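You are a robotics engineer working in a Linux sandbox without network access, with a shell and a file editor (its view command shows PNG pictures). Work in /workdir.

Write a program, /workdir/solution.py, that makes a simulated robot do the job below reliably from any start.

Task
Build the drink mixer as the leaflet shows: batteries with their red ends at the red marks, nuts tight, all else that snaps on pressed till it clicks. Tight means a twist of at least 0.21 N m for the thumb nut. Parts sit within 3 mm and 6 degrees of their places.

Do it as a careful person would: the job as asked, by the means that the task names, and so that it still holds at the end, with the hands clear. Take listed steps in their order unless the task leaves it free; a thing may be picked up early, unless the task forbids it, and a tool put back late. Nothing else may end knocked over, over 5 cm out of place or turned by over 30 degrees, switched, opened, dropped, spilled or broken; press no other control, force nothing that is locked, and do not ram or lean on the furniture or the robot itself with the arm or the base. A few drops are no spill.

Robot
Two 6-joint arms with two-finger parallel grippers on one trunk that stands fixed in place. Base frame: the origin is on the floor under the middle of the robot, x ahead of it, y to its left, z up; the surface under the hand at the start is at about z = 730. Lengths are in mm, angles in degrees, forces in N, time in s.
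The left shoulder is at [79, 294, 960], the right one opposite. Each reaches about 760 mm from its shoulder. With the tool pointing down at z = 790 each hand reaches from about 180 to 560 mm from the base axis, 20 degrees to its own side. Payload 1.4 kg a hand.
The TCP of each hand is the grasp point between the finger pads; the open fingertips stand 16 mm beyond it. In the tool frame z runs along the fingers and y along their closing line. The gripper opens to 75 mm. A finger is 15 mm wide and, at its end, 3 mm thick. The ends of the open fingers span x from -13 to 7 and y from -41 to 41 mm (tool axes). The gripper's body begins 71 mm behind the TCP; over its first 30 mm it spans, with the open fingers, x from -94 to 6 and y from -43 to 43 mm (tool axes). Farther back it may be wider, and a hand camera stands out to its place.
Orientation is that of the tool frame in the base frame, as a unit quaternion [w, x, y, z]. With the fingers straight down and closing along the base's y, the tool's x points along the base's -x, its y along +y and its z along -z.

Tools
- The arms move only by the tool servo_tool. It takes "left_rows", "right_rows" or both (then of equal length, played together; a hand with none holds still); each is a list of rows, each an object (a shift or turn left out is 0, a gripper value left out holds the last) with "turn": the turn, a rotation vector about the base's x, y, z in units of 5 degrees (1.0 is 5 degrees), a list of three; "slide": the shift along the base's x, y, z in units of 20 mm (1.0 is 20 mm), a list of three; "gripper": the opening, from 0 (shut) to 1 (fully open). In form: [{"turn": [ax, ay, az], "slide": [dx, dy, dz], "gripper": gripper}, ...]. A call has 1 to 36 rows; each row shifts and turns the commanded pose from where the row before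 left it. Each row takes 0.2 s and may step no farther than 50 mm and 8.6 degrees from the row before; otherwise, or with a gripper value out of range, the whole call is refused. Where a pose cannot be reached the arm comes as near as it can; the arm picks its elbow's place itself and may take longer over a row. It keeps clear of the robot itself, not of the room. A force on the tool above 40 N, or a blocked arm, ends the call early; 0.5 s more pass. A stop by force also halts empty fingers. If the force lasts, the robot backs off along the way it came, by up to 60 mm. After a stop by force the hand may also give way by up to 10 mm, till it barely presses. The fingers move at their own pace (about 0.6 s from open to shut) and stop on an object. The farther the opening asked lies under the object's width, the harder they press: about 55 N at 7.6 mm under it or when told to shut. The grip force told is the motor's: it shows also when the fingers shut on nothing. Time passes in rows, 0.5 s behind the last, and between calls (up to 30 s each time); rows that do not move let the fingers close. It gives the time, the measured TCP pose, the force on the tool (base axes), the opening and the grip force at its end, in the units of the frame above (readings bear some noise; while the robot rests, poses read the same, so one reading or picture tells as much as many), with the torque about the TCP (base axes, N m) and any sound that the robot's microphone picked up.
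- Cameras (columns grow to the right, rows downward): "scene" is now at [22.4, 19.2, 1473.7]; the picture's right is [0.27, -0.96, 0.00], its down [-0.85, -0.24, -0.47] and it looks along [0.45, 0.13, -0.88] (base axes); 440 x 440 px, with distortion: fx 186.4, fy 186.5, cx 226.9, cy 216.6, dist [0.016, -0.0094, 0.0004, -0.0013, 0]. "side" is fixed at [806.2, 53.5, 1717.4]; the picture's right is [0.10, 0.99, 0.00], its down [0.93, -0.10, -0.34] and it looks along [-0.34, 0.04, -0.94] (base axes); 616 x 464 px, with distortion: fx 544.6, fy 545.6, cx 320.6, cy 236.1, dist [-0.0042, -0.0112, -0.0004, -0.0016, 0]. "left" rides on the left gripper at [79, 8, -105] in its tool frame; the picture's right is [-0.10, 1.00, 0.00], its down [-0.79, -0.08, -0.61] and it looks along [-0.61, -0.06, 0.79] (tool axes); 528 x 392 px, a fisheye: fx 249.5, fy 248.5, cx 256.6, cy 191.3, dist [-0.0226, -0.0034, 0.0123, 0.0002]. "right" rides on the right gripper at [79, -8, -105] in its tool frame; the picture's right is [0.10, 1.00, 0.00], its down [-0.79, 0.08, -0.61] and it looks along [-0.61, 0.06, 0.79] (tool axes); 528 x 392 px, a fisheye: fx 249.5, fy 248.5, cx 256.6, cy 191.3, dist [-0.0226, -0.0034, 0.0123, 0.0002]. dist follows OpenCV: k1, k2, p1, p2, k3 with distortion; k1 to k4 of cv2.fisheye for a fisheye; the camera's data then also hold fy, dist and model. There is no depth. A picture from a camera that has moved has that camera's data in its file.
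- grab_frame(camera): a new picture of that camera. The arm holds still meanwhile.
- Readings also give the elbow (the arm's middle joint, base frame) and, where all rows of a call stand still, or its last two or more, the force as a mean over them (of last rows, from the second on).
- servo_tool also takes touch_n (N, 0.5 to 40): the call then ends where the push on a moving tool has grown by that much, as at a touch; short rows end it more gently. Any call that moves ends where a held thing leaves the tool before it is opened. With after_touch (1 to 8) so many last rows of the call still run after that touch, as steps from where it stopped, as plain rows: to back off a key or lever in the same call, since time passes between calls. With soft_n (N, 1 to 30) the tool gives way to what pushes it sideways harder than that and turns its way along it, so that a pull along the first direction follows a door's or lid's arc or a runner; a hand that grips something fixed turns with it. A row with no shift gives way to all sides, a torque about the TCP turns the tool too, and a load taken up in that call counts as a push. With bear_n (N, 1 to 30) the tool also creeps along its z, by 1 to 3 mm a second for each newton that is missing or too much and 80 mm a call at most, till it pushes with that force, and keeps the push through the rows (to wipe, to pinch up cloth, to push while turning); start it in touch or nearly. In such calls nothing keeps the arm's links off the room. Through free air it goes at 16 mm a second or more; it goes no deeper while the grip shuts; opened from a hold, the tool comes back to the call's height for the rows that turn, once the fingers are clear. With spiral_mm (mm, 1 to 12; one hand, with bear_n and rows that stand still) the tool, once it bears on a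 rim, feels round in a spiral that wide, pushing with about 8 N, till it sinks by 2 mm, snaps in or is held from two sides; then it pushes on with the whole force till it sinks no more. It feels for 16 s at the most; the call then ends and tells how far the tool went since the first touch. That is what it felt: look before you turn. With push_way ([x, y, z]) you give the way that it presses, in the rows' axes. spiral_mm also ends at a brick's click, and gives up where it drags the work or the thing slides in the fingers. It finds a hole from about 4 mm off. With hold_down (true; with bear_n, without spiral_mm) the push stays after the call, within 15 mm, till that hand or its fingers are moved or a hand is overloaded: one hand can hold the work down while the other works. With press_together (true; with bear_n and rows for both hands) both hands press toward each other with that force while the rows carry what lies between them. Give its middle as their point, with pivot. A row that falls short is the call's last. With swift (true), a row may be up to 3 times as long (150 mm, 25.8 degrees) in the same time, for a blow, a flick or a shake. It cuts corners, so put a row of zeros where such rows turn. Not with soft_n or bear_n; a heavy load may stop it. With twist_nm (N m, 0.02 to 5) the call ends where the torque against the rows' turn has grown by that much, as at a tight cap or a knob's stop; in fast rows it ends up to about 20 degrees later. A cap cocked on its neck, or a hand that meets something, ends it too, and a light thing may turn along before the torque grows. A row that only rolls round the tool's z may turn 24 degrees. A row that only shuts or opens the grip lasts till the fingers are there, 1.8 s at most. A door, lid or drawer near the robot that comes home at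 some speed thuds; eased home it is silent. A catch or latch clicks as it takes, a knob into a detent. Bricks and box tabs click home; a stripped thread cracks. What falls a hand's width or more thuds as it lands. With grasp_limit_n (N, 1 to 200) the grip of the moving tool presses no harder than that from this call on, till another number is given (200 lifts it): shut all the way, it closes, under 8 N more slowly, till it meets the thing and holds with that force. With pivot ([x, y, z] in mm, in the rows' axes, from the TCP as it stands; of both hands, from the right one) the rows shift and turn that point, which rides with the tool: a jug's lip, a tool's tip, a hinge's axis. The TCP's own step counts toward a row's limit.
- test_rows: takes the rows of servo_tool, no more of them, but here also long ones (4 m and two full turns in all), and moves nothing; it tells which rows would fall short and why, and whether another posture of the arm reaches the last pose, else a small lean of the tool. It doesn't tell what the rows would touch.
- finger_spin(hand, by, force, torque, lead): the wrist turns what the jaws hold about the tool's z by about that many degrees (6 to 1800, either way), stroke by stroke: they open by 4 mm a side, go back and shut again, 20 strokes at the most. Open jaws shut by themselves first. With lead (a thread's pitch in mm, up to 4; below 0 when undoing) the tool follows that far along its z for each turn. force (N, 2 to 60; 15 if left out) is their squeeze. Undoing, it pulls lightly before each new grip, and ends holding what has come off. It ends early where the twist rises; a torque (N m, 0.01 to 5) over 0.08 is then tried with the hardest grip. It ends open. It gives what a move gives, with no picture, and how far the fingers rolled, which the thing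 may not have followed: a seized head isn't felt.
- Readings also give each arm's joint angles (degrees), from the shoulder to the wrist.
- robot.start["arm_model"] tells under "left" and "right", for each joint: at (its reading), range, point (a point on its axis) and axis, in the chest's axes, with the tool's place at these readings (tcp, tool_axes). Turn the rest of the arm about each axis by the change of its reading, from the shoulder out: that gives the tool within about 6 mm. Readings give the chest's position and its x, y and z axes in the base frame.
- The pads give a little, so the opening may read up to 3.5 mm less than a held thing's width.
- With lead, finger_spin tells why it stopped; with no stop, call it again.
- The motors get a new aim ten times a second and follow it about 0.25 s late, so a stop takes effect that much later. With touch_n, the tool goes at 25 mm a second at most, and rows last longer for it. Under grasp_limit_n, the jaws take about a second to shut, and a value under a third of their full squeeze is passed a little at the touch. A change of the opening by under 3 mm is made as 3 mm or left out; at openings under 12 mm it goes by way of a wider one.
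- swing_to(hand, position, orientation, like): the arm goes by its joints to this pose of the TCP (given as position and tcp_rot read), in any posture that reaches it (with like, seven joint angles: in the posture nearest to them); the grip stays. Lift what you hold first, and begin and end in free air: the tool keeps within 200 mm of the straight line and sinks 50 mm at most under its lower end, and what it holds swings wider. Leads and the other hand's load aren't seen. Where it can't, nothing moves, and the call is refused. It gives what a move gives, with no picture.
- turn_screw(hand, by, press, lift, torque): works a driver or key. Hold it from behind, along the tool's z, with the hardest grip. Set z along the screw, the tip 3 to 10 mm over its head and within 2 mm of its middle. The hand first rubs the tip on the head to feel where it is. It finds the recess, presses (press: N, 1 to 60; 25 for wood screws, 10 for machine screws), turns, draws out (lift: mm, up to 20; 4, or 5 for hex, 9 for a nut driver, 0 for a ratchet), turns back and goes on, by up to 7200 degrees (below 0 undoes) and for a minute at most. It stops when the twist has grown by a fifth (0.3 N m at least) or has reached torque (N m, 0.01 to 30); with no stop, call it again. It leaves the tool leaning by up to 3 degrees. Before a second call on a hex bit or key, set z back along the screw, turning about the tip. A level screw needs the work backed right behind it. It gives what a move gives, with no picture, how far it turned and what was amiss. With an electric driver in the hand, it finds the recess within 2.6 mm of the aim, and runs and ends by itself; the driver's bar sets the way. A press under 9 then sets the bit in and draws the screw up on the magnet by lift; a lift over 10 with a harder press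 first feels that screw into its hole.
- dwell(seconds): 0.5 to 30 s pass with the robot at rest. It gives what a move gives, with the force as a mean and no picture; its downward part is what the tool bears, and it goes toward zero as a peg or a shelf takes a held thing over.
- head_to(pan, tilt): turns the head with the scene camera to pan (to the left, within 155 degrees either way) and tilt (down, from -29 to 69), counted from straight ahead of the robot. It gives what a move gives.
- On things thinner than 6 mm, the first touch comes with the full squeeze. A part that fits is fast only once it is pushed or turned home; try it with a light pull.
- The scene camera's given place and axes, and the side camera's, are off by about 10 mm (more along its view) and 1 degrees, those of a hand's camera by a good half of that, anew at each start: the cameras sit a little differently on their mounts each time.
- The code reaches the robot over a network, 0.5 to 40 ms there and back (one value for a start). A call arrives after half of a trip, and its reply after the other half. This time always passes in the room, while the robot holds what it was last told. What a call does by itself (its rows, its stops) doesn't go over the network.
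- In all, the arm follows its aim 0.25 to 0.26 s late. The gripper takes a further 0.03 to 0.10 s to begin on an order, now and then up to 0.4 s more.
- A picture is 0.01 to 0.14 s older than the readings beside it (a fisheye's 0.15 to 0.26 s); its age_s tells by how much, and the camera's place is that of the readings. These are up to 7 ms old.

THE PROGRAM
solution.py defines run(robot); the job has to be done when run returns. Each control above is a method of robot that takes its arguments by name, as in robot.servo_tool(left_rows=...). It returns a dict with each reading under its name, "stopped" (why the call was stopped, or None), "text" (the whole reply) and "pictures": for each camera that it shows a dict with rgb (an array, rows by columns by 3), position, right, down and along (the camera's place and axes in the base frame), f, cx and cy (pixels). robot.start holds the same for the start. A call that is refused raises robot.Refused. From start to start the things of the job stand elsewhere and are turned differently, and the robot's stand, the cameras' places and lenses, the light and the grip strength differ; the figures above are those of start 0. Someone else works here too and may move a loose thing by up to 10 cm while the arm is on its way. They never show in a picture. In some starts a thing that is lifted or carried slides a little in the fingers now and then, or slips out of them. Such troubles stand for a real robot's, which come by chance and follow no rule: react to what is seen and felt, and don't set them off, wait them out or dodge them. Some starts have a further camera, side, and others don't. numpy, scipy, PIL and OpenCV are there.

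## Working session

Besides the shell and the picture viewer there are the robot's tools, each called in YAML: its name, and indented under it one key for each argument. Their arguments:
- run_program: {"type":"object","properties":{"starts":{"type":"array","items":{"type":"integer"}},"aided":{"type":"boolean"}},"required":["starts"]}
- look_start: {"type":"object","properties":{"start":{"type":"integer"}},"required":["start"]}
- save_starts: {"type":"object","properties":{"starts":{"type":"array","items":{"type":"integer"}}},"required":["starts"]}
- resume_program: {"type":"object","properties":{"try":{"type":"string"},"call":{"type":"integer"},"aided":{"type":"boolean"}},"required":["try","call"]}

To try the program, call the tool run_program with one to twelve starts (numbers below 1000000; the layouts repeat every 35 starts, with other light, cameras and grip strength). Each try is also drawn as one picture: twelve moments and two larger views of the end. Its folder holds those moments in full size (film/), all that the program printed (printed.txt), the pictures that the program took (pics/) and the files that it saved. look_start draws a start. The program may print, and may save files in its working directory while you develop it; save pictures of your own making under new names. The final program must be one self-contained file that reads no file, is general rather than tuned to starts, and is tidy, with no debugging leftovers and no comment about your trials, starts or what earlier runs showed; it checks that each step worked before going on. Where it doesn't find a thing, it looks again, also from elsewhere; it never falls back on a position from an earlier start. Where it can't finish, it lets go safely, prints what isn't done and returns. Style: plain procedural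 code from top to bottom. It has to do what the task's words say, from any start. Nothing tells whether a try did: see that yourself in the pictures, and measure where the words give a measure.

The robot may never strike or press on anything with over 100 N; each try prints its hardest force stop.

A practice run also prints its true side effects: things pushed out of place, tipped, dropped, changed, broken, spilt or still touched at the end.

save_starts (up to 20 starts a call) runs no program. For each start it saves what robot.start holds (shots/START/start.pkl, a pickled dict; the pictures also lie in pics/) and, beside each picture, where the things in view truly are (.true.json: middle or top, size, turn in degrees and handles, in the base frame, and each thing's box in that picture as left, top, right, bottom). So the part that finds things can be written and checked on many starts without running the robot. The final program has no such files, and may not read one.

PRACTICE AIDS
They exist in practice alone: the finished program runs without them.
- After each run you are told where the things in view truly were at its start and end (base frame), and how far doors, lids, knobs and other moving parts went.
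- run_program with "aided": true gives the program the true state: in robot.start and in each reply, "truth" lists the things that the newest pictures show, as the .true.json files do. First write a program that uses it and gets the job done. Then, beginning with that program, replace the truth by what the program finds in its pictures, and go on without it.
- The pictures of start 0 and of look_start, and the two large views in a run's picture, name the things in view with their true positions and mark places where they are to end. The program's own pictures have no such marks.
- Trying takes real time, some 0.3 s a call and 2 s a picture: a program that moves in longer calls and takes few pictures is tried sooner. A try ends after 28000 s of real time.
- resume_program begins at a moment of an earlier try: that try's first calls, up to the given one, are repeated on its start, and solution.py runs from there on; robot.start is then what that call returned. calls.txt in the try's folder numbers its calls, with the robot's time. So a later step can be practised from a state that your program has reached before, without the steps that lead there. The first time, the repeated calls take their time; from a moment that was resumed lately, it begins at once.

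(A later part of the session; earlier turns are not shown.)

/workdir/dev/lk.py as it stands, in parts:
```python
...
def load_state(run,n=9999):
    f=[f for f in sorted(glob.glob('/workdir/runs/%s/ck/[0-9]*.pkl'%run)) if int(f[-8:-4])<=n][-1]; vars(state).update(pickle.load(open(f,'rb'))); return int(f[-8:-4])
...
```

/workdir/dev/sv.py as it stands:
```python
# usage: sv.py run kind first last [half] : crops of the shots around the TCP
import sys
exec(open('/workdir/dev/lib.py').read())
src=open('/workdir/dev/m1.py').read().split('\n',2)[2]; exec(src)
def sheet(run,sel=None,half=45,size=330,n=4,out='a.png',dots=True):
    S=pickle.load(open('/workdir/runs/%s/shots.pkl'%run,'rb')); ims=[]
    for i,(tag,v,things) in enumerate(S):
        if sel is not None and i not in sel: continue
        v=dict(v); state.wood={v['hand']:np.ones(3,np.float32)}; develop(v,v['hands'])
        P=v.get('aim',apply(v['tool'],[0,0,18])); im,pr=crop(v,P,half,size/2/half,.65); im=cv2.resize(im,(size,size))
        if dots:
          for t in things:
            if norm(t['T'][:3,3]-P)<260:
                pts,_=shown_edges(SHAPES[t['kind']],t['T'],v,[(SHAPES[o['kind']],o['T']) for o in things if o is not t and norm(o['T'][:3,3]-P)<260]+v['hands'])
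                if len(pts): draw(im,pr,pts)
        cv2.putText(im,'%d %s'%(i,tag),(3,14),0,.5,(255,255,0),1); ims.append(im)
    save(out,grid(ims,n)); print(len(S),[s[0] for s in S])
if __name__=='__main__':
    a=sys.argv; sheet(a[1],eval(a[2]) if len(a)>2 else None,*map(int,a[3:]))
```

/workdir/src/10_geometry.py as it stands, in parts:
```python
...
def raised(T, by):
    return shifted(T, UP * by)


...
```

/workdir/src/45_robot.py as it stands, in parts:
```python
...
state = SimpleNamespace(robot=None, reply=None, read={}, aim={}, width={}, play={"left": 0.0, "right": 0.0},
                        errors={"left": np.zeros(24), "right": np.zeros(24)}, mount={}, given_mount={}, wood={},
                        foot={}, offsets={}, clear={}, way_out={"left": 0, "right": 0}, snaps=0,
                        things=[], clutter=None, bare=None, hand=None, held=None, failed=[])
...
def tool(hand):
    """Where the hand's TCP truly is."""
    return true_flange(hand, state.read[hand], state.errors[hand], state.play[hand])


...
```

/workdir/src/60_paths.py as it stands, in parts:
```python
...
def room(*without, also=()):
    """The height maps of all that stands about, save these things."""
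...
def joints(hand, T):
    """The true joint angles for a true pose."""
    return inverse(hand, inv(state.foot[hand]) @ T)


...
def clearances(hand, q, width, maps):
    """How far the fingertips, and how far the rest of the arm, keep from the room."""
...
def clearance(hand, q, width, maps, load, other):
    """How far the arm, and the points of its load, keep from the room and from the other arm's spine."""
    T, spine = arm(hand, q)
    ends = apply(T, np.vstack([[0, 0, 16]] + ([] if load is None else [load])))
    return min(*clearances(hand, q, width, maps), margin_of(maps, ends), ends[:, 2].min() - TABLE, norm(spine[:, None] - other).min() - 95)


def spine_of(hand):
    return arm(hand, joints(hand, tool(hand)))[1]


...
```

```bash
cd /workdir; cat src/60_paths* src/65_holds*
```

```text
# ---------------------------------------------------------------- keeping clear
# The room is a map of heights. Each margin has its own copy, widened and raised by that much.

CELL, MAP_CORNER, MAP_SIZE = 2.0, np.array([-40.0, -800.0]), (520, 800)
MARGINS = (0, 2, 4, 7, 10, 15, 22)
TIP = surface(finger(1, 0)[:1], 4)
FINGER = surface(finger(1, 0)[1:], 7)
FINGER = FINGER[FINGER[:, 2] < -6]
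HAND_BODY = np.vstack([surface(PALM[:1] + CAMERA, 8), surface(PALM[1:], 12)])
MOTOR = surface(WRIST_MOTOR, 9)
SIGHT = np.linspace([79, 0, -105], [12, 0, -8], 40)
BALL = surface([drum(-20, 20, 36)], 22)
LOADS = {kind: surface(shape, 7) for kind, shape in SHAPES.items()}


def cells(points):
    index = ((points[..., :2] - MAP_CORNER) / CELL).astype(int)
    return index[..., 0].clip(0, MAP_SIZE[0] - 1), index[..., 1].clip(0, MAP_SIZE[1] - 1)


def disc(radius):
    steps = np.arange(-int(radius), int(radius) + 1)
    return (np.hypot(steps[:, None], steps) <= radius + 0.01).astype(np.uint8)


def robot_heights():
    """The robot's own beam and shoulders; the arms keep off them by their readings, so these errors are added."""
    x, y = MAP_CORNER[:, None, None] + CELL * np.indices(MAP_SIZE)
    reads = [(hand, pose([260, side, 780], pointing(0, 0))) for hand in SIDE for side in (0, 250 * SIDE[hand])]
    off = np.max([apply(true_flange(hand, T, state.errors[hand], 0), [0, 0, -80]) - apply(T, [0, 0, -80]) for hand, T in reads], 0)
    beam = (860 + off[2]) * ((x < 164 + off[0]) & (np.abs(y) < 430))
    return np.maximum(beam, 1030 * (np.hypot(x - 60, np.abs(y) - 300) < 55)).astype(np.float32)


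def map_clutter(views):
    """The heights of all that is not a known thing, and where the table top is bare.
    Space is free where pictures look through it at the table or at a known thing, or where only known things hide it."""
    x, y = (corner + 2 * CELL * (np.arange(size // 2) + 0.5) for corner, size in zip(MAP_CORNER, MAP_SIZE))
    sights = []
    for view in views:
        wood = cv2.erode(is_wood(view).astype(np.uint8), np.ones((2, 2)))
        sight = np.where(np.isfinite(view["depth"]), view["depth"] + 4, np.where(wood, 1e4, -1))
        sights.append(sight.astype(np.float32) * view["field"] * view["clear"])
    heights = np.full((len(x), len(y)), TABLE + 280, np.float32)
    for z in TABLE + np.array([160, 130, 100, 80, 60, 45, 32, 22, 14, 7, 0]):
        sight, away = np.swapaxes([laid_out(view, sight, x, y, z) for view, sight in zip(views, sights)], 0, 1)
        heights[((sight > away).sum(0) >= 2) | ((sight > 0).sum(0) >= 3 + 1.5 * (sight < 0).sum(0))] = z
    heights = cv2.resize(ndimage.median_filter(heights, 3), MAP_SIZE[::-1], interpolation=cv2.INTER_NEAREST)
    for thing in state.things:
        heights[footprint(thing, 2)] = TABLE
    bare = cv2.morphologyEx((heights == TABLE).astype(np.uint8), cv2.MORPH_OPEN, disc(4))
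    edge = ndimage.median_filter(bare.argmax(0), 151).clip(None, 170)
    heights[np.arange(MAP_SIZE[0])[:, None] < edge + 3] = TABLE
    return np.maximum(heights, robot_heights()), (bare > 0) & (np.arange(MAP_SIZE[0])[:, None] > edge)


def footprint(thing, margin, T=None):
    covered = np.zeros(MAP_SIZE, np.uint8)
    i, j = cells(apply(thing["T"] if T is None else T, LOADS[thing["kind"]]))
    cv2.fillConvexPoly(covered, cv2.convexHull(np.c_[j, i]), 1)
    return cv2.dilate(covered, disc(margin / CELL)) > 0


def all_but(*without):
    return [thing for thing in state.things if not any(thing is other for other in without)]


def grounded(kind, T):
    """This pose, raised if the part would reach into the table."""
    return raised(T, max(0, TABLE + 0.3 - apply(T, LOADS[kind])[:, 2].min()) if kind != "base" else 0)


def room(*without, also=()):
    """The height maps of all that stands about, save these things."""
    heights = state.clutter.copy()
    for thing in [*all_but(*without), *also]:
        points = apply(thing["T"], SKINS[thing["kind"]])
        np.maximum.at(heights, cells(points), points[:, 2].astype(np.float32))
    return np.array([cv2.dilate(heights, disc(margin / CELL)) + 0.7 * margin for margin in MARGINS])


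def joints(hand, T):
    """The true joint angles for a true pose."""
    return inverse(hand, inv(state.foot[hand]) @ T)


def joint_slack(hand, q):
    """How many degrees the joints have left; the elbow is kept from going straight."""
    return min(joint_room(q - state.offsets[hand]), q[2] - state.offsets[hand][2] - 27)


def arm(hand, q):
    """The tool's pose and points along the middle of the arm, from the elbow to the fingers."""
    T, places, axes = forward(hand, q)
    hand_points = apply(T, [(-44, 0, -120), (-60, 0, -75), (-10, 30, -75), (-10, -30, -75), (-10, 0, -20), (80, 0, -105)])
    spine = np.vstack([np.linspace(places[2], places[3], 6), places[4], apply(T, [-44, 0, -205]), places[4] + 60 * SIDE[hand] * axes[4], hand_points])
    return state.foot[hand] @ T, apply(state.foot[hand], spine)


def margin_of(maps, points):
    i, j = cells(points)
    passed = (points[:, 2] > maps[:, i, j]).all(1)
    return MARGINS[passed.sum() - 1] if passed[0] else -1


def clearances(hand, q, width, maps):
    """How far the fingertips, and how far the rest of the arm, keep from the room."""
    T, spine = arm(hand, q)
    tips, fingers = (apply(T, np.vstack([half + [0, width / 2, 0], half * [1, -1, 1] - [0, width / 2, 0]])) for half in (TIP, FINGER))
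    outward, up = unit(spine[8] - spine[6]), unit(spine[5] - spine[6])
    motor = apply(pose(spine[6], np.c_[up, np.cross(outward, up), outward]), MOTOR)
    rest = np.vstack([fingers, apply(T, HAND_BODY), motor, (spine[3:8, None] + BALL).reshape(-1, 3)])
    return margin_of(maps, tips) if tips[:, 2].min() > TABLE else -1, min(margin_of(maps, rest), 2 * (rest[:, 2].min() - TABLE))


def clearance(hand, q, width, maps, load, other):
    """How far the arm, and the points of its load, keep from the room and from the other arm's spine."""
    T, spine = arm(hand, q)
    ends = apply(T, np.vstack([[0, 0, 16]] + ([] if load is None else [load])))
    return min(*clearances(hand, q, width, maps), margin_of(maps, ends), ends[:, 2].min() - TABLE, norm(spine[:, None] - other).min() - 95)


def spine_of(hand):
    return arm(hand, joints(hand, tool(hand)))[1]


def swing(hand, first, last):
    """Joint angles on the straight way between two postures, about 15 mm of the hand's travel apart."""
    return np.linspace(first, last, math.ceil(norm((last - first) * [9, 8, 7, 4, 3, 2]) / 15) + 2)


def route(hand, goal, maps, width, load):
    """Postures that lead to the goal well clear of everything, or None."""
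    start, other = tool(hand), spine_of(OTHER[hand])
    ends = [joints(hand, start), joints(hand, goal)]
    limits = JOINT_LOW + state.offsets[hand] + [3, 3, 10, 3, 3, 3], JOINT_HIGH + state.offsets[hand] - 3
    tight = [(T[:3, 3], clearance(hand, q, width, maps, load, other)) for T, q in zip((start, goal), ends)]
    homes = [pose([x, y * SIDE[hand], z], pointing(0, tilt)) for x, y, z, tilt in
             ((300, 300, 1010, 0), (380, 150, 1050, 25), (420, 300, 1080, 35), (380, 450, 1040, 20))]
    for T in (start, goal):
        back = -rot([0, 0, bearing(hand, T[:3, 3])])[:, 0]
        steps = [UP * up + back * inward for up, inward in ((50, 0), (110, 0), (110, 70), (190, 30), (190, 130), (20, 90), (280, 110))]
        homes += [shifted(T, step) for step in steps + [-70 * T[:3, 2]]]
    stops = ends + [joints(hand, T).clip(*limits) for T in homes]
    lengths = np.array([[len(swing(hand, a, b)) + 3.0 for b in stops] for a in stops])
    for margin in (22, 15, 10, 4):
        costs, checked = lengths.copy(), set()
        while True:
            total, before = sparse.csgraph.dijkstra(costs, indices=1, return_predecessors=True)
            if total[0] > 1e5:
                break
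            chain = [0]
            while chain[-1] != 1:
                chain.append(before[chain[-1]])
            for a, b in zip(chain, chain[1:]):
                if (a, b) not in checked and not all(
                        clearance(hand, q, width, maps, load, other) >=
                        min([margin] + [max(0, norm(arm(hand, q)[0][:3, 3] - at) - 25) / 4 + least - 3 for at, least in tight])
                        for q in swing(hand, stops[a], stops[b])):
                    costs[a, b] = costs[b, a] = 1e6
                    break
                checked.add((a, b))
            else:
                return [stops[k] for k in chain]
    return None


def back_out(hand):
    """Takes the hand straight up to where it last came in from free air."""
    relax(hand)
    rise = state.way_out[hand] - tool(hand)[2, 3]
    if rise > 6:
        follow(hand, [raised(tool(hand), rise)], 10)
    state.way_out[hand] = 0


def travel(hand, goal, maps=None):
    """Takes the hand, and what it holds, through free air to the goal."""
    back_out(hand)
    held = state.held if hand == state.hand else None
    load = held and apply(inv(held["G"]), LOADS[held["kind"]])
    maps = room(held) if maps is None else maps
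    for _ in range(3):
        stops = route(hand, goal, maps, state.width[hand], load)
        if stops is None:
            raise Trouble("no clear way")
        rows, last = [], state.read[hand]
        for first, then in zip(stops, stops[1:]):
            path = [as_read(hand, arm(hand, q)[0]) for q in swing(hand, first, then)[::-2][::-1]]
            rows += rows_along(last, path, 40) + [{}]
            last = path[-1]
        servo(hand, rows)
        state.aim[hand] = state.read[hand]
        if state.reply["stopped"]:
            raise Trouble("stopped on the way")
        if norm(gap(tool(hand), goal)[0]) < 15:
            state.way_out[hand] = goal[2, 3]
            return
    raise Trouble("fell short")


def park(hand):
    if norm(gap(tool(hand), mirrored(hand, *PARK))[0]) > 30:
        travel(hand, mirrored(hand, *PARK))


def work_with(hand):
    park(OTHER[hand])
    back_out(hand)
    state.hand = hand
# ---------------------------------------------------------------- ways to hold and to seat the parts

ANY_TURN = range(0, 360, 15)
TILTS = (-40, -30, -20, -10, 0, 10, 20, 28, 35, 42, 48, 52)


def hold(point, width, depth, tilt, heading=0, frame=np.eye(3), seats=True):
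    """A way to hold a part: the tool's pose in the part's frame, with the fingers reaching so deep past the point."""
    R = pointing(0, tilt)
    outline = np.array([(6, 0, -60), (6, 0, 16), (-7, 0, 16), (-19, 0, 0), (-38, 0, -22)]) @ R.T
    level = outline[:, 2].min() + depth
    cuts = [a + (b - a) * (level - a[2]) / (b[2] - a[2]) for a, b in zip(outline, outline[1:]) if (a[2] - level) * (b[2] - level) < 0]
    pinch = (cuts[0] + cuts[-1]) / 2 @ R if tilt < 60 else np.array([-1.5, 0, 7])
    R = frame @ pointing(heading, tilt)
    return {"G": pose(point - R @ pinch, R), "pinch": pinch, "width": width, "tilt": abs(tilt), "seats": seats}


HOLDS = {
    "base": [hold((-86, y, 37), 58, 7, tilt, heading) for y in (-30, 0, 30) for tilt in TILTS[3:] for heading in (90, -90)],
    "battery": [hold((0, 0, -0.3), 13.7, 4, tilt, heading, LYING.T) for heading in (0, 180) for tilt in (-42, -32, -22, -10, 0, 10, 22, 32, 42, 48, 52)]
               + [hold((0, 0, 0), 49, 4, tilt, heading, LYING.T, False) for heading in (90, -90) for tilt in TILTS],
    "knob": [hold((0, 0, 8), 20.8, 5, tilt) for tilt in TILTS] + [hold((0, 0, 10), 20.8, 3.5, 55)],
    "cover": [hold((0, 0, 14), width, 5, tilt, heading) for width, heading in ((11.2, 90), (42, 0)) for tilt in TILTS],
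    "dish": [hold((0, y, 9), 2, 3.5, tilt) for y in (-29.2, 29.2) for tilt in (*TILTS[3:], 54)],
    "beaker": [hold((0, 0, 84), 57, 5, tilt) for tilt in (*TILTS, 57, 63, 69, 75, 80)],
    "sleeve": [hold((0, 0, z), 17.4, 12, tilt) for z in (75, 95) for tilt in (*TILTS[3:], 57, 63, 69, 75, 81)],
    "bridge": [hold((x, 0, 7), 43.6, 5, tilt) for x in (-30, 0, 30) for tilt in TILTS],
    "ring": [hold((0, 0, 4.8), 21.2, 3.3, tilt) for tilt in TILTS],
    "nut": [hold((0, 0, 8), 27.2, 5, tilt) for tilt in TILTS],
    "whisk": [hold((0, 0, 106), 28.6, 4, tilt) for tilt in (*TILTS, 57, 63, 69, 75)],
    "motor": [hold((0, 0, 28), 39.2, 8, tilt) for tilt in TILTS] + [hold((0, 0, 34), 39.2, 5, tilt) for tilt in (57, 62)],
    "cap": [hold((0, 0, 20), 47.8, 8, tilt) for tilt in TILTS] + [hold((0, 0, 24), 47.8, 5, 57), hold((-3, 0, 26), 47.8, 3.5, 61)],
}
TURNS = {"base": (0,), "battery": (0,), "cover": (0, 180), "bridge": (0, 180)}
PICK_LIFT = {"sleeve": 90, "motor": 50, "cap": 50}
HOVER = 22
ROOM_TO_OPEN = 14


def fitting(places, entry, steepest=75, snaps=False, spare=8, R=np.eye(3)):
    """How a part goes on: its seats on the base, how far above them it meets its guide, the most the
    fingers may tilt, whether it snaps, and how much wider the fingers may open there."""
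    return SimpleNamespace(seats=[pose(place, R) for place in places], entry=entry, steepest=steepest, snaps=snaps, spare=spare)


LEAFLET = {
    "battery": fitting([(-86, y, 31) for y in SLOTS], 16.5, 32, True, 3.5, LYING),
    "knob": fitting([(-26, -50, 24.5)], 8.5, 35, True),
    "cover": fitting([(-86, 0, 38)], 5, 35, True, 10),
    "dish": fitting([(50, 0, 24)], 4),
    "beaker": fitting([(50, 0, 26)], 10),
    "sleeve": fitting([(-4, 0, 24), (104, 0, 24)], 146),
    "bridge": fitting([(50, 0, 138)], 32),
    "ring": fitting([(-4, 0, 150), (104, 0, 150)], 20),
    "nut": fitting([(-4, 0, 166), (104, 0, 166)], 4),
    "whisk": fitting([(50, 0, 50)], 100),
    "motor": fitting([(50, 0, 150)], 12, 28, True),
    "cap": fitting([(50, 0, 162)], 28, 28, True),
}


def ease(hand, T, width, maps, lift, seat=False):
    """How comfortably the hand comes straight down to this pose; below 0 if it cannot. A seat has room for the fingertips."""
    if reach(hand, T[:3, 3]) > 790:
        return -1
    postures = [joints(hand, T)]
    if joint_slack(hand, postures[0]) < 2:
        return -1
    postures.append(joints(hand, raised(T, lift)))
    slack = min(joint_slack(hand, q) for q in postures)
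    if slack < 2:
        return -1
    postures += [joints(hand, raised(T, up)) for up in np.arange(20, lift - 10, 25)]
    tips, rest = 22, 22
    for q in postures:
        tips, rest = np.minimum((tips, rest), clearances(hand, q, width, maps))
        if (tips < 0 and not seat) or rest < 2:
            return -1
    tilt = tilt_of(T @ pose(R=DOWN))
    space = min(rest, 15) - 2 * max(7 - rest, 0) + 0.8 * min(tips, 7) + 0.6 * min(slack, 16)
    space -= 7 * (not seat and margin_of(maps, apply(T, SIGHT)) < 0)
    return max(12 + space - 0.1 * tilt - 0.1 * max(tilt - 30, 0) - 25 * min(abs(T[2, 1]), 0.2), 0)


def ways_to(kind, T, maps, among=None, seat=False):
    """For each hand and hold that can reach a part at this pose: the ease, and the best turn about the part's axis."""
    lift, spare = (LEAFLET[kind].entry + HOVER, LEAFLET[kind].spare) if seat else (PICK_LIFT.get(kind, 45), ROOM_TO_OPEN)
    T, ways = grounded(kind, T), {}
    for hand, n in [(hand, n) for hand in SIDE for n in range(len(HOLDS[kind]))] if among is None else among:
        grip = HOLDS[kind][n]
        if not seat or (grip["seats"] and grip["tilt"] <= LEAFLET[kind].steepest):
            widths = [min(grip["width"] + spare, 75)] + [grip["width"]] * (kind == "battery" and not seat)
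            best = max((min(ease(hand, T @ yawed(turn) @ grip["G"], width, maps, lift, seat) for width in widths), turn)
                       for turn in TURNS.get(kind, ANY_TURN))
            if best[0] >= 0:
                ways[hand, n] = best
    return ways
```

```bash
cd /workdir; cat dev/hooks.py; grep -n "TROUBLE\|Trouble" runs/035_start79/trace.txt | head -20; tail -50 runs/035_start79/trace.txt | cut -c1-150
```

```text
import pickle, os, time, glob, traceback
np.set_printoptions(precision=1,suppress=True,linewidth=220)
DEV=SimpleNamespace(out=None,log=None,shots=[],resume={},stop=None,probe=(),t0=time.time(),troubles=0,most=3)
class Stop(BaseException): pass
class Rec:
    def __init__(s,robot,n=0): s.r=robot; s.start=robot.start; s.Refused=robot.Refused; s.n=n
    def __getattr__(s,n):
        def f(**k):
            r=getattr(s.r,n)(**k); s.n+=1
            x=' | '.join(l for l in r['text'].split('\n') if l.startswith(('heard','stopped')) or 'out of reach' in l)
            if x: trace('   !',x[:170])
            if n=='servo_tool':
                if DEV.log is None: DEV.log=open('servo.txt','w',buffering=1)
                for h in SIDE:
                    rows=k.get(h+'_rows')
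                    if rows: print(s.n,h[0],len(rows),20*np.sum([x.get('slide',[0,0,0]) for x in rows],0),5*np.sum([x.get('turn',[0,0,0]) for x in rows],0),'->',np.array(r[h+'_position']),np.array(r[h+'_joint angles']),np.array(r[h+'_wrist_force']),r[h+'_gripper_width'],'%.1f'%r['t'],file=DEV.log)
            if r.get('truth'): DEV.truth=r['truth']
            return r
        return f
def trace(*a):
    if DEV.out is None: DEV.out=open('trace.txt','w',buffering=1)
    print(getattr(state.robot,'n',0),*a,file=DEV.out)
def part_at(hand,seat):
    T=inv(the_base()['T'])@tool(hand)@inv(state.held['G']); s,t=gap(seat,T)
    return '%s %s F%s'%(s,t,np.array(state.reply[hand+'_wrist_force']))
def slim(v): return {k:x for k,x in v.items() if k not in('colour','field','depth',*PAINTS)}
def flush_shots():
    for s in DEV.shots:
        os.makedirs('looks',exist_ok=True); pickle.dump((s[0],s[1],[dict(t) for t in state.things]),open('looks/%04d.pkl'%s[0],'wb'))
    DEV.shots=[]
_look=look
def look(hand):
    flush_shots(); v=_look(hand); DEV.shots.append((state.robot.n,slim(v))); return v
_take_stock=take_stock
def take_stock(views):
    flush_shots(); os.makedirs('ck',exist_ok=True); pickle.dump([slim(v) for v in views],open('ck/views%04d.pkl'%state.robot.n,'wb')); _take_stock(views)
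def checkpoint_now():
    flush_shots(); d={k:v for k,v in vars(state).items() if k!='robot'}; d['reply']=dict(d['reply'],pictures={})
    os.makedirs('ck',exist_ok=True); pickle.dump(d,open('ck/%04d.pkl'%state.robot.n,'wb')); trace('CK %ds cpu %ds'%(time.time()-DEV.t0,time.process_time()))
    if DEV.stop and DEV.stop(): raise Stop
def trace_trouble(t):
    flush_shots(); trace('TROUBLE',t,'@',*[f.name for f in traceback.extract_tb(t.__traceback__)[1:]]); DEV.troubles+=1
    if DEV.troubles>DEV.most: raise Stop
def rel_truth(*names):
    r=state.robot.grab_frame(camera='side' if 'side' in state.robot.start['pictures'] else 'scene'); tr=r.get('truth')
    if not tr: return
    tr=tr['things'] if isinstance(tr,dict) else tr
    b=[t for t in tr if t['name']=='mixer base'][0]; B=yawed(b['yaw'],[*b['centre'][:2],730])
    trace('  truth',[(t['name'],apply(inv(B),t['centre']).round(1).tolist(),t['tilt']) for t in tr if any(n in t['name'] for n in names) and norm(np.array(t['centre'][:2])-b['centre'][:2])<135])
def resume(robot,fn):
    vars(state).update(pickle.load(open(fn,'rb'))); state.robot=Rec(robot,int(os.path.basename(fn)[:4])); note(robot.start); state.aim=dict(state.read)
def run(robot):
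    try:
        if DEV.resume: resume(robot,DEV.resume)
        else: begin(Rec(robot))
        build()
    except Stop: print('stopped for a look')
    finally: flush_shots(); trace('END %ds cpu %ds'%(time.time()-DEV.t0,time.process_time()))
115:453 TROUBLE the battery does not go in @ fit_next mount
235:1012 TROUBLE no clear way @ fit_next pick grasp travel
236:1014 TROUBLE no clear way @ look_around work_with park travel
237:1015 TROUBLE no clear way @ look_around work_with park travel
238:1016 TROUBLE no clear way @ look_around work_with park travel
239:1017 TROUBLE no clear way @ look_around work_with park travel
240:1018 TROUBLE no clear way @ look_around work_with park travel
241:1019 TROUBLE no clear way @ look_around work_with park travel
860 CK 1036s cpu 122s
860 JOB cover [311.9 226.9] [-86.   0.] ('left', 5) tilt 10 180 0 merit 51
867   fit cover [-0.1  0.2 -0.2] [0.  0.1 0. ] m 0.59 c 0.98
870   fit cover [0.2 0.3 0.2] [-0.1  0.1  0.1] m 0.52 c 0.97
877   fit cover [0.1 0.1 0.1] [-0.1  0.1 -0.1] m 0.50 c 0.97
878   shut cover [-0.3  0.1 -0.3] [-0.3  0.   0.1] w 10.9
879   in hand [-0.1  0.3 -0.1] [ 0.1 -0.1 -0.2] m 0.60
881   in hand [ 0.  -0.  -0.2] [-0.   0.1 -0.1] m 0.63 0.62 0.33 0.27
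884   in hand [-0. -0. -0.] [ 0.   0.1 -0.2] m 0.59 0.59 0.23 0.29
884   base [ 1.7 -1.3 -2.5] [-0.2 -0.3  0. ] m 0.57
887   in hand [-0. -0.  0.] [ 0. -0. -0.] m 0.63 0.62 0.27 0.13
887   base [-0.1 -0.5 -0.6] [-0.2 -0.1 -0. ] m 0.57
902   touch (6, 0) 0.4 [0.2 6.7 5.5] [ 0.2 -0.2  0.1] F[-2.6  1.8  1.4]
917   touch (0, 0) 1.0 [1.7 0.8 6. ] [ 0.3 -0.6 -0.1] F[ 3.2 -2.9  1.8]
932   touch (-2.3, 0) -2.9 [-0.3 -1.2  2.2] [ 0.1 -0.3  0. ] F[-0.4  1.1  1.5]
932   down 2.1 [-0.3 -1.2  2.2] [ 0.1 -0.3  0. ] F[-0.4  1.1  1.5]
933   press 9 [461.7 -19.3 791.4] [0.6, -1.7, 7.5]
934   press 13 [461.6 -19.5 790.7] [4.6, -3.9, 10.8]
935    ! heard: snap
935   press 17 [461.1 -18.5 788.6] [1.8, -0.9, 15.0]
940   base [-0.3  0.4  0.4] [0.1 0.1 0. ] m 0.58
940   SITS cover [-0.3 -0.3  0.5] [ 0.1 -0.4 -0.2] m 0.61 0.61 c 0.98
940 CK 1094s cpu 124s
940 JOB dish [545.  230.1] [50.  0.] ('left', 7) tilt 48 45 45 merit 42
945   fit dish [-1.4 -0.6  0.6] [ 0.1 -0.   0. ] m 0.46 c 0.56
950   fit dish [ 0.   0.2 -0.2] [ 0.2 -0.1  0. ] m 0.40 c 0.37
954   fit dish [ 0.2  0.5 -0.3] [ 0.3 -0.2  0.1] m 0.37 c 0.24
955   shut dish [0.4 0.9 0.7] [-0.3 -0.2  0.1] w 1.8
956   in hand [0.  0.2 1.5] [ 1.9 -0.6  0. ] m 0.40
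958   in hand [-0.1 -0.   0.3] [0.2 0.  0.1] m 0.45 0.20 0.22 0.19
961   in hand [-0.   0.1 -0.2] [ 0.2 -0.6  0.1] m 0.45 0.13 0.16 0.25
961   base [-0.6  3.1  0.8] [0.  0.  0.5] m 0.48
964   in hand [-0.2 -0.1  0.3] [0.  0.8 0.1] m 0.42 0.10 0.22 0.22
964   base [ 0.2 -1.3 -0.6] [-0.1 -0.  -0.5] m 0.44
976   touch (6, 0) 1.6 [4.9 6.  5.7] [ 0.5 -0.3  0.2] F[-1.2  2.6  0.5]
988   touch (0, 0) -0.2 [0.1 0.1 3.8] [ 0.2 -0.2 -0. ] F[ 0.  -0.2  1.2]
1005   touch (-2.3, 0) -2.8 [1.8 0.6 1.2] [ 0.2 -0.3  0.1] F[-1.6  1.6  2.1]
1005   down 1.2 [1.8 0.6 1.2] [ 0.2 -0.3  0.1] F[-1.6  1.6  2.1]
1009   base [-0.2  0.   0.9] [ 0.2 -0.1 -0. ] m 0.52
1009   SITS dish [1.5 0.9 1.1] [ 0.5 -0.5 -0. ] m 0.39 0.32 c 0.09
1009 CK 1168s cpu 132s
1009 JOB beaker [687.3 214.9] [50.  0.] ('left', 15) tilt 75 0 90 merit 36
1012 TROUBLE no clear way @ fit_next pick grasp travel
1014 TROUBLE no clear way @ look_around work_with park travel
1015 TROUBLE no clear way @ look_around work_with park travel
1016 TROUBLE no clear way @ look_around work_with park travel
1017 TROUBLE no clear way @ look_around work_with park travel
1018 TROUBLE no clear way @ look_around work_with park travel
1019 TROUBLE no clear way @ look_around work_with park travel
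1019 END 1384s cpu 191s
```

```bash
cd /workdir; cat src/45_robot* src/50_survey*; cat dev/lk.py dev/pk.py
```

```text
# ---------------------------------------------------------------- the robot

state = SimpleNamespace(robot=None, reply=None, read={}, aim={}, width={}, play={"left": 0.0, "right": 0.0},
                        errors={"left": np.zeros(24), "right": np.zeros(24)}, mount={}, given_mount={}, wood={},
                        foot={}, offsets={}, clear={}, way_out={"left": 0, "right": 0}, snaps=0,
                        things=[], clutter=None, bare=None, hand=None, held=None, failed=[])


class Trouble(Exception):
    """A step did not go as it should."""


def note(reply):
    for hand in SIDE:
        w, x, y, z = reply[hand + "_tcp_rot"]
        T = pose(reply[hand + "_position"], Rotation.from_quat([x, y, z, w]).as_matrix())
        swing = inverse(hand, T)[0] - inverse(hand, state.read.get(hand, T))[0]
        state.play[hand] = np.clip(state.play[hand] + swing / 0.15, -1, 1)
        state.read[hand], state.width[hand] = T, reply[hand + "_gripper_width"]
    state.reply = reply
    listen(reply)
    return reply


def listen(reply):
    state.snaps += sum("heard" in line and ("snap" in line or "click" in line) for line in reply["text"].splitlines())


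def tool(hand):
    """Where the hand's TCP truly is."""
    return true_flange(hand, state.read[hand], state.errors[hand], state.play[hand])


def as_read(hand, T):
    return read_flange(hand, T, state.errors[hand], state.play[hand])


def row(shift=(0, 0, 0), turn=(0, 0, 0)):
    return {"slide": [float(v) / 20 for v in shift], "turn": [float(v) / 5 for v in turn]}


def rows_along(start, path, pace):
    """Rows that lead through these poses, at most pace mm each."""
    rows = []
    for goal in path:
        shift, turn = gap(start, goal)
        count = math.ceil(max(norm(shift) / pace, norm(turn) / 8, 1e-6))
        rows += [row(shift / count, turn / count)] * count
        start = goal
    return rows


def servo(hand, rows, **options):
    """Plays rows and keeps track of the commanded pose. Tells whether they ran to their end."""
    for first in range(0, len(rows), 36):
        reply = note(state.robot.servo_tool(**{hand + "_rows": rows[first:first + 36]}, **options))
        if reply["stopped"] or "out of reach" in reply["text"]:
            state.aim[hand] = state.read[hand]
            return False
        for step in rows[first:first + 36]:
            aim = state.aim.get(hand, state.read[hand])
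            state.aim[hand] = pose(aim[:3, 3] + 20 * np.array(step.get("slide", 0)), rot(5 * np.array(step.get("turn", [0, 0, 0]))) @ aim[:3, :3])
    return True


def steer(hand, path, pace=5, **options):
    """Commands the hand along these poses, whatever holds it back."""
    return servo(hand, rows_along(state.aim[hand], [as_read(hand, T) for T in path], pace) + [{}], **options)


def follow(hand, path, pace=35, **options):
    """Moves a free hand from where it is along these poses."""
    state.aim[hand] = state.read[hand]
    return steer(hand, path, pace, **options)


def nudge(hand, T, share):
    """Moves the joints gently a share of the way to this pose; a nearly straight elbow, which would swing far, is spared."""
    q = inverse(hand, state.read[hand])
    start, places, axes = forward(hand, q)
    slopes = np.r_[np.radians(np.cross(axes, start[:3, 3] - places)).T, 3 * axes.T]
    shift, turn = gap(start, as_read(hand, T))
    change = share * np.linalg.solve(slopes.T @ slopes + 0.3 * np.eye(6), slopes.T @ np.r_[shift, 3 * turn])
    path = [forward(hand, on_the_way)[0] for on_the_way in np.linspace(q, q + change, math.ceil(np.abs(change).max() / 1.3) + 1)[1:]]
    return servo(hand, rows_along(start, path, 10) + [{}])


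def settle(hand, T, within=0.8):
    """Nudges the hand, which trails its command, until it stands at this pose."""
    state.aim[hand] = state.read[hand]
    for tried in range(11):
        shift, turn = gap(tool(hand), T)
        if max(norm(shift), norm(turn)) < within * (1 + max(tried - 3, 0) / 4) or not nudge(hand, T, 1 if norm(shift) > 3 else 0.8):
            break
        if norm(gap(state.read[hand], state.aim[hand])[0]) > 25:
            relax(hand)
            break
    state.aim[hand] = state.read[hand]
    if norm(gap(tool(hand), T)[0]) > 5 + within:
        trace("  held back", *gap(tool(hand), T), state.reply[hand + "_wrist_force"])  #D
        raise Trouble("the hand is held back")


def jaws(hand, width, **options):
    return servo(hand, [{"gripper": float(np.clip(width / 75, 0, 1))}, {}], **options)


def raw_picture(hand):
    reply = state.robot.grab_frame(camera=hand)
    listen(reply)
    shot = reply["pictures"][hand]
    axes = Rotation.from_matrix(np.array([shot["right"], shot["down"], shot["along"]]).T).as_matrix()
    return {"hand": hand, "rgb": shot["rgb"], "focal": np.array([shot["f"], shot["fy"]]), "centre": np.array([shot["cx"], shot["cy"]]),
            "dist": shot["dist"], "T": pose(shot["position"], axes), "read": state.read[hand], "play": state.play[hand]}


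def develop(view, hands):
    """Adds the colours, as shares of the table's, and what hides the view."""
    height, width = view["rgb"].shape[:2]
    view["colour"] = view["rgb"].astype(np.float32) / state.wood[view["hand"]]
    view["field"] = np.zeros((height, width), np.float32)
    view["field"][3:-3, 3:-3] = np.hypot(*np.ogrid[3 - height // 2:height // 2 - 3, 3 - width // 2:width // 2 - 3]) < 250
    view["hands"] = hands
    return view


def picture(hand):
    view = raw_picture(hand)
    view["tool"] = true_flange(hand, view["T"] @ inv(state.given_mount[hand]), state.errors[hand], view["play"])
    view["T"], view["clear"] = view["tool"] @ state.mount[hand], True
    return develop(view, [(gripper(state.width[hand]), view["tool"]), (gripper(state.width[OTHER[hand]]), tool(OTHER[hand]))])


def press(hand, newtons, at):
    """Bears straight down through this point: each soft joint is asked for the torque that takes."""
    q = inverse(hand, state.read[hand])
    T, places, axes = forward(hand, q)
    torques = np.cross(axes, T[:3, 3] + at - tool(hand)[:3, 3] - places)[:, 2] * newtons / 1000
    return servo(hand, rows_along(state.aim[hand], [forward(hand, q - np.degrees(torques / STIFFNESS))[0]], 10) + [{}] * 2)


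def relax(hand):
    """Takes the command back to where the hand stands, for as long as that eases it and does not just move it."""
    before = np.inf
    for _ in range(4):
        lead = norm(gap(state.aim[hand], state.read[hand])[0])
        if not 1.5 < lead < 0.7 * before:
            break
        servo(hand, rows_along(state.aim[hand], [state.read[hand]], 15) + [{}])
        before = lead
    state.aim[hand] = state.read[hand]


def lower(hand, T, most=9.0):
    """Lets the hand straight down to this pose, steering it on the way, till it is there or bears on something.
    Gives how far above the pose it stays."""
    sunk = 0
    for _ in range(60):
        shift, turn = gap(tool(hand), T)
        lead, twist = gap(state.read[hand], state.aim[hand])
        if shift[2] > -0.7 or lead[2] < -most - 8 * (sunk > 1):
            break
        aside = 0.7 * shift[:2] - 0.5 * lead[:2] * (norm(lead[:2]) > 6)
        down = np.clip(-shift[2] / 2 - 4, 2.5, 22) if lead[2] > -6 else 2.5
        if not servo(hand, rows_along(pose(), [pose([*aside, -down], rot(0.5 * turn * (norm(twist) < 4)))], 6) + [{}]):
            break
        sunk = gap(tool(hand), T)[0][2] - shift[2]
    return -gap(tool(hand), T)[0][2]
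# ---------------------------------------------------------------- the survey

# The left hand's poses, high over the table, as x, y, z, heading, tilt and roll; the right hand mirrors them.
SURVEY = [(250, 330, 950, 5, -8, 0), (330, 470, 960, 15, 12, -25), (450, 420, 965, 15, 22, 35), (470, 270, 960, 0, 28, -5),
          (400, 230, 940, -10, 0, -60), (300, 200, 940, -15, -5, 60), (480, 130, 965, -20, 26, 30), (440, 10, 960, -35, 20, -35),
          (330, 0, 945, -45, 8, 20), (240, 90, 945, -40, -12, -30), (330, 150, 990, -20, 15, 5), (400, 330, 935, 5, 5, 75)]
PARK = (230, 430, 980, 30, 0, 0)


def mirrored(hand, x, y, z, heading, tilt, roll):
    s = SIDE[hand]
    return pose([x, y * s, z], pointing(heading * s, tilt, roll * s))


def survey_pictures(hand):
    views = []
    for place in SURVEY:
        follow(hand, [mirrored(hand, *place)] * 2)
        views.append(raw_picture(hand))
    follow(hand, [mirrored(hand, *PARK)])
    mounts = np.array([inv(view["read"]) @ view["T"] for view in views])
    state.given_mount[hand] = pose(mounts[:, :3, 3].mean(0), Rotation.from_matrix(mounts[:, :3, :3]).mean().as_matrix())
    table = np.stack(np.meshgrid(np.arange(200, 560, 10.0), np.arange(-350, 350, 10.0), [TABLE]), -1).reshape(-1, 3)
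    backdrop = np.percentile([view["rgb"] for view in views], 75, axis=0).astype(np.float32)
    clear = backdrop.mean(2) > 0.6 * np.median(backdrop[:140, 150:380])
    seen = [sample(view["rgb"], pixels)[sample(clear.astype(np.float32), pixels) > 0.99] for view in views for pixels in [project(view, table)]]
    state.clear[hand], state.wood[hand] = clear, np.median(np.vstack(seen), 0).astype(np.float32)
    for view in views:
        view.update(mount=state.given_mount[hand], read=view["T"] @ inv(state.given_mount[hand]), clear=clear)
        develop(view, [])
    return views, develop(dict(views[0], rgb=backdrop), [])


def survey():
    """Pictures of the whole table, from which the arms' errors and the fingers' places are worked out."""
    for hand in SIDE:
        jaws(hand, 75)
        follow(hand, [mirrored(hand, *PARK)])
    taken = {hand: survey_pictures(hand) for hand in SIDE}
    views = taken["left"][0] + taken["right"][0]
    errors, share = calibrate(views)
    for hand, (own, backdrop) in taken.items():
        backdrop["T"] = step_pose(errors[hand][18:]) @ state.given_mount[hand]
        fingers, _ = fit(finger_tips(hand, 75), pose(), [backdrop], [3, 3, 3, 0.5, 0.5, 1.5], spans=(8, 6, 4, 3, 2, 1.5, 1.5))
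        state.errors[hand] = np.r_[errors[hand][:18], fingers[:3, 3], rotvec(fingers)]
        state.mount[hand] = inv(fingers) @ backdrop["T"]
        state.foot[hand] = foot_pose(hand, errors[hand])
        state.offsets[hand] = joint_errors(hand, np.array([0, 60, 70, 30, 90, 0]), errors[hand], 0)
        for view in own:
            view["hands"] = [(gripper(75), view["T"] @ inv(state.mount[hand]))]
    return views, share
# usage: lk.py RUN first last [half size ncol] : crops of the looks between these call numbers
exec(open('/workdir/dev/sv.py').read().split("def sheet")[0])
def load_state(run,n=9999):
    f=[f for f in sorted(glob.glob('/workdir/runs/%s/ck/[0-9]*.pkl'%run)) if int(f[-8:-4])<=n][-1]; vars(state).update(pickle.load(open(f,'rb'))); return int(f[-8:-4])
def looks(run,a,b):
    for f in sorted(glob.glob('/workdir/runs/%s/looks/*.pkl'%run)):
        if a<=int(f[-8:-4])<=b:
            n,v,things=pickle.load(open(f,'rb')); yield n,develop(v,v['hands']),things
def tile(n,v,things,half=45,size=330,dots=True):
    P=apply(v['tool'],[0,0,18]); im,pr=crop(v,P,half,size/2/half,.65); im=cv2.resize(im,(size,size))
    for t in things:
        if dots and norm(t['T'][:3,3]-P)<260:
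            pts,_=shown_edges(SHAPES[t['kind']],t['T'],v,[(SHAPES[o['kind']],o['T']) for o in things if o is not t and norm(o['T'][:3,3]-P)<260]+v['hands'][:2])
            if len(pts): draw(im,pr,pts)
    cv2.putText(im,str(n),(3,14),0,.5,(255,255,0),1); return im
trace=print
if __name__=='__main__':
    a=sys.argv; run=a[1]; load_state(run); x=list(map(int,a[4:]))+[45,330,4][len(a)-4:]
    save('a.png',grid([tile(*l,x[0],x[1]) for l in looks(run,int(a[2]),int(a[3]))][:16],x[2]))
# usage: pk.py RUNPREFIX half size ncol start:call ... : one look each
exec(open('/workdir/dev/lk.py').read().split("if __name__")[0])
a=sys.argv; ims=[]
for x in a[5:]:
    s,n=x.split(':'); run='%s_start%s'%(a[1],s); load_state(run)
    for l in looks(run,int(n),int(n)):
        im=tile(*l,int(a[2]),int(a[3])); cv2.putText(im,'s'+s,(60,14),0,.5,(255,255,0),1); ims.append(im)
save('a.png',grid(ims,int(a[4])))
```

```bash
cd /workdir; tail -14 runs/035_start79/servo.txt | cut -c1-200; cat > /tmp/a.py <<'E'
exec(open('/workdir/dev/lk.py').read().split("if __name__")[0])
load_state('035_start79')
hand='left'; maps=room()
print(state.way_out, tool(hand)[:3,3], state.width)
q=joints(hand,tool(hand)); print(q, clearances(hand,q,state.width[hand],maps))
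for t in state.things: print(t['kind'],t['T'][:3,3],'seat' in t)
for up in (0,10,20,40,60,100):
    T=raised(tool(hand),up); q=joints(hand,T); print(up,q,clearances(hand,q,state.width[hand],maps),clearances(hand,q,71,maps), clearance(hand,q,71,maps,None,spine_of('right')))
E
python3 /tmp/a.py; ls runs/035_start79
```

```text
1005 l 2 [ 1.1 -1.2 -2.5] [0.2 0.1 0. ] -> [ 464.5 -178.8  782.7] [50.9 60.9  0.  69.9  0.7 97.4 12.5] [-1.6  1.6  2.1] 1.8 1214.9
1006 l 2 [ 4.2 -4.8 11.3] [-1.1 -0.9 -0. ] -> [ 465.1 -178.9  784. ] [50.9 60.8  0.  69.6  1.2 97.4 12.5] [ 3.5 -4.8 -0.7] 1.8 1215.9
1007 l 2 [0 0 0] [0 0 0] -> [ 465.1 -178.8  782.8] [50.9 61.   0.  69.5  1.1 97.4 12.6] [-1.5  2.6  0.4] 9.6 1216.8
1008 l 5 [ 0.2  0.5 30. ] [ 0. -0. -0.] -> [ 464.3 -177.4  803.5] [50.8 58.7  0.  68.4  5.4 97.4 12.5] [-0.9  1.2 -0.5] 9.6 1218.3
1010 l 2 [-1.   0.9 -9.3] [ 0.7  0.5 -0.1] -> [ 464.8 -177.6  803.5] [50.8 58.8  0.  68.4  5.2 97.4 12.5] [ 0.6 -1.  -0.9] 9.6 1220.0
1011 l 2 [0 0 0] [0 0 0] -> [ 463.9 -179.   803.6] [50.9 58.9  0.  68.   5.6 97.2 12.5] [-1.5  1.4  0.4] 70.6 1221.3
1012 l 2 [-0.9 -1.4  0.1] [ 0.   0.2 -0.2] -> [ 463.8 -179.8  803.7] [51.  59.   0.  67.6  5.8 97.2 12.5] [-1.4  2.3  0.6] 70.6 1222.3
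1013 r 2 [-1.5  0.  -0.2] [ 0.1  0.1 -0.3] -> [ 232.  -429.3  980. ] [-35.6  -3.5   0.  107.9  75.   90.6  -4.5] [ 0.2  0.4 -0.1] 29.2 1223.8
1014 l 2 [0 0 0] [0 0 0] -> [ 462.8 -180.8  803.8] [51.1 59.   0.  67.6  5.8 97.2 12.4] [-0.7  1.1  1.2] 74.5 1225.0
1015 l 2 [0 0 0] [0 0 0] -> [ 463.1 -180.7  803.7] [51.1 59.1  0.  67.6  5.8 97.2 12.4] [-1.1  1.   0.4] 74.5 1235.2
1016 l 2 [0 0 0] [0 0 0] -> [ 463.3 -180.6  803.6] [51.1 59.1  0.  67.6  5.8 97.2 12.4] [-0.6  0.9  0.2] 74.5 1244.8
1017 l 2 [0 0 0] [0 0 0] -> [ 463.3 -180.5  803.5] [51.  59.1  0.  67.5  5.8 97.2 12.4] [-1.7  1.6  0.7] 74.5 1255.5
1018 l 2 [0 0 0] [0 0 0] -> [ 463.3 -180.6  803.4] [51.  59.2  0.  67.5  5.8 97.2 12.3] [-0.4  0.4  0.8] 74.5 1266.5
1019 l 2 [0 0 0] [0 0 0] -> [ 463.4 -180.6  803.3] [51.  59.2  0.  67.5  5.8 97.2 12.3] [-0.3 -0.2  0.2] 74.5 1277.5
{'left': np.float64(798.1337077359861), 'right': np.float64(980.0)} [ 462.12 -171.45  794.49] {'left': 9.6, 'right': 29.2}
[50.95 59.42 69.28  5.99 97.9  11.91] (15, 10)
base [ 477.63 -102.72  728.6 ] False
battery [479.16 -15.68 759.81] True
battery [451.45 -19.7  759.84] True
battery [423.74 -23.73 759.86] True
tray [429.27 119.25 728.93] False
cover [465.31 -17.71 766.82] True
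bridge [ 237.43 -260.36  731.3 ] False
beaker [687.27 214.92 728.43] False
sleeve [ 471.77 -397.08  739.27] False
sleeve [ 422.12 -396.8   739.27] False
cap [ 297.21 -127.61  729.84] False
motor [ 532.37 -447.18  730.12] False
dish [ 484.85 -152.26  752.47] True
whisk [ 624.08 -387.    729.97] False
battery [506.87 -11.65 759.78] True
nut [ 507.61 -278.27  730.55] False
nut [ 345.03 -355.66  730.83] False
knob [424.44 -84.24 753.22] True
ring [ 703.53 -339.81  729.89] False
ring [306.73 -66.67 730.86] False
0 [50.95 59.42 69.28  5.99 97.9  11.91] (15, 10) (15, -1) -1
10 [50.93 58.37 68.87  7.44 97.89 11.89] (22, 10) (22, -1) -1
20 [50.92 57.38 68.36  8.95 97.88 11.88] (22, 10) (22, -1) -1
40 [50.88 55.57 67.01 12.11 97.86 11.86] (22, 15) (22, -1) -1
60 [50.85 54.02 65.19 15.47 97.83 11.83] (22, 15) (22, 0) 0
100 [50.78 51.82 59.99 22.87 97.78 11.79] (22, 22) (22, 10) 10
calls.txt
ck
film
film.png
looks
pics
printed.txt
servo.txt
solution.py
trace.txt
```

```bash
cd /workdir; grep -n "TROUBLE" runs/035_start74/trace.txt | head -20; grep -n -B8 -A3 "TROUBLE" runs/035_start74/trace.txt | grep -v "found [a-z]* *[0-9]" | cut -c1-150 | head -90; grep "found base" runs/035_start74/trace.txt
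```

```text
62:236 TROUBLE the base is not where it was @ place_base drag_base refit_base
234:831 TROUBLE the dish is not where it was @ fit_next move_away rake refit
373:1308 TROUBLE the nut is not where it was @ fit_nuts fit_next pick grasp refit
375:1362 TROUBLE the base is not to be seen @ take_stock take_stock
377:1415 TROUBLE the base is not to be seen @ take_stock take_stock
379:1467 TROUBLE the base is not to be seen @ take_stock take_stock
381:1519 TROUBLE the base is not to be seen @ take_stock take_stock
383:1571 TROUBLE the base is not to be seen @ take_stock take_stock
54-198   in hand [ 0.  -0.1 -0.1] [-0.  0.  0.] m 0.56 0.56 0.14 0.11
55-214   fit bridge [ 1.9  0.  -0. ] [0.  0.  0.4] m 0.64 c 0.81
56-214 CK 487s cpu 71s
57-219   base [-0.4  0.4 -0.2] [ 0.  -0.   0.1] m 0.45
58-223   base [ 0.4  0.3 -0.1] [ 0.2 -0.1  0. ] m 0.44
59-226   base [-0.6 -0.7  0.3] [-0.2  0.2 -0.1] m 0.43
60-227   shut base [-0.6 -0.5 -0.8] [ 0.3  0.2 -0.1] w 58.3
61-236   base [-2.3  1.7 -1.5] [-2.2  9.1  1.5] m 0.24
62:236 TROUBLE the base is not where it was @ place_base drag_base refit_base
--
226-809   press 17 [434.3  44.3 790.1] [4.2, -1.5, 15.2]
227-814   base [-0.5 -0.8 -0.2] [-0.3 -0.2 -0.1] m 0.52
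228-814   SITS cover [-0.2  0.1  0.8] [ 0.3 -0.7  0. ] m 0.48 0.48 c 0.97
229-814 CK 1103s cpu 148s
230-814 RAKE dish [767.2 329.1] left tilt 52 [-89.9  -3.7   0. ] ease 37
231-818   fit dish [-0.5  1.2 -0.7] [-0.  0. -0.] m 0.39 c 0.51
232-827   raked [-91.8  -5.2  -4.8] [0.2 0.2 0.1] [4.7, 0.1, -0.9]
233-831   fit dish [ 2.9 -7.6 -0.7] [-0.  0. -0.] m 0.06 c -0.12
234:831 TROUBLE the dish is not where it was @ fit_next move_away rake refit
237-885 found cover
--
365-1284   down 1.0 [-0.7  0.1  1. ] [ 0.1  0.2 -0.1] F[-1.  -0.1  2.4]
366-1288   base [-0.3  1.2  0.2] [0.1 0.  0.1] m 0.49
367-1288   SITS ring [0.9 0.2 0.1] [0.1 0.  0. ] m 0.36 0.35 c 0.93
368-1288 CK 1724s cpu 241s
369-1288 JOB nut [297.6 -86.3] [104.   0.] ('right', 4) tilt 0 90 0 merit 55
370-1295   fit nut [ 1.5  2.7 -0.1] [ 0. -0.  0.] m 0.20 c 0.94
371-1300   fit nut [ 0.1  0.  -0.1] [ 0. -0. -0.] m 0.18 c 0.86
372-1308   fit nut [-0.2 -1.3 -0.1] [-0.  0.  0.] m 0.12 c 0.45
373:1308 TROUBLE the nut is not where it was @ fit_nuts fit_next pick grasp refit
375:1362 TROUBLE the base is not to be seen @ take_stock take_stock
377:1415 TROUBLE the base is not to be seen @ take_stock take_stock
379:1467 TROUBLE the base is not to be seen @ take_stock take_stock
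381:1519 TROUBLE the base is not to be seen @ take_stock take_stock
383:1571 TROUBLE the base is not to be seen @ take_stock take_stock
384-1571 END 2058s cpu 309s
54 found base 0.46@580,37,729 0.11@834,-38,731
288 found base 0.40@443,-41,729 0.11@838,-42,730
885 found base 0.34@444,-40,729 0.05@838,-42,730
1362 found base 0.27@444,-41,728 0.06@842,-41,729
1415 found base 0.26@444,-40,729 0.06@841,-41,729
1467 found base 0.25@444,-40,729 0.06@842,-41,729
1519 found base 0.27@444,-41,728 0.06@840,-40,730
1571 found base 0.26@444,-41,729 0.05@842,-41,729
```

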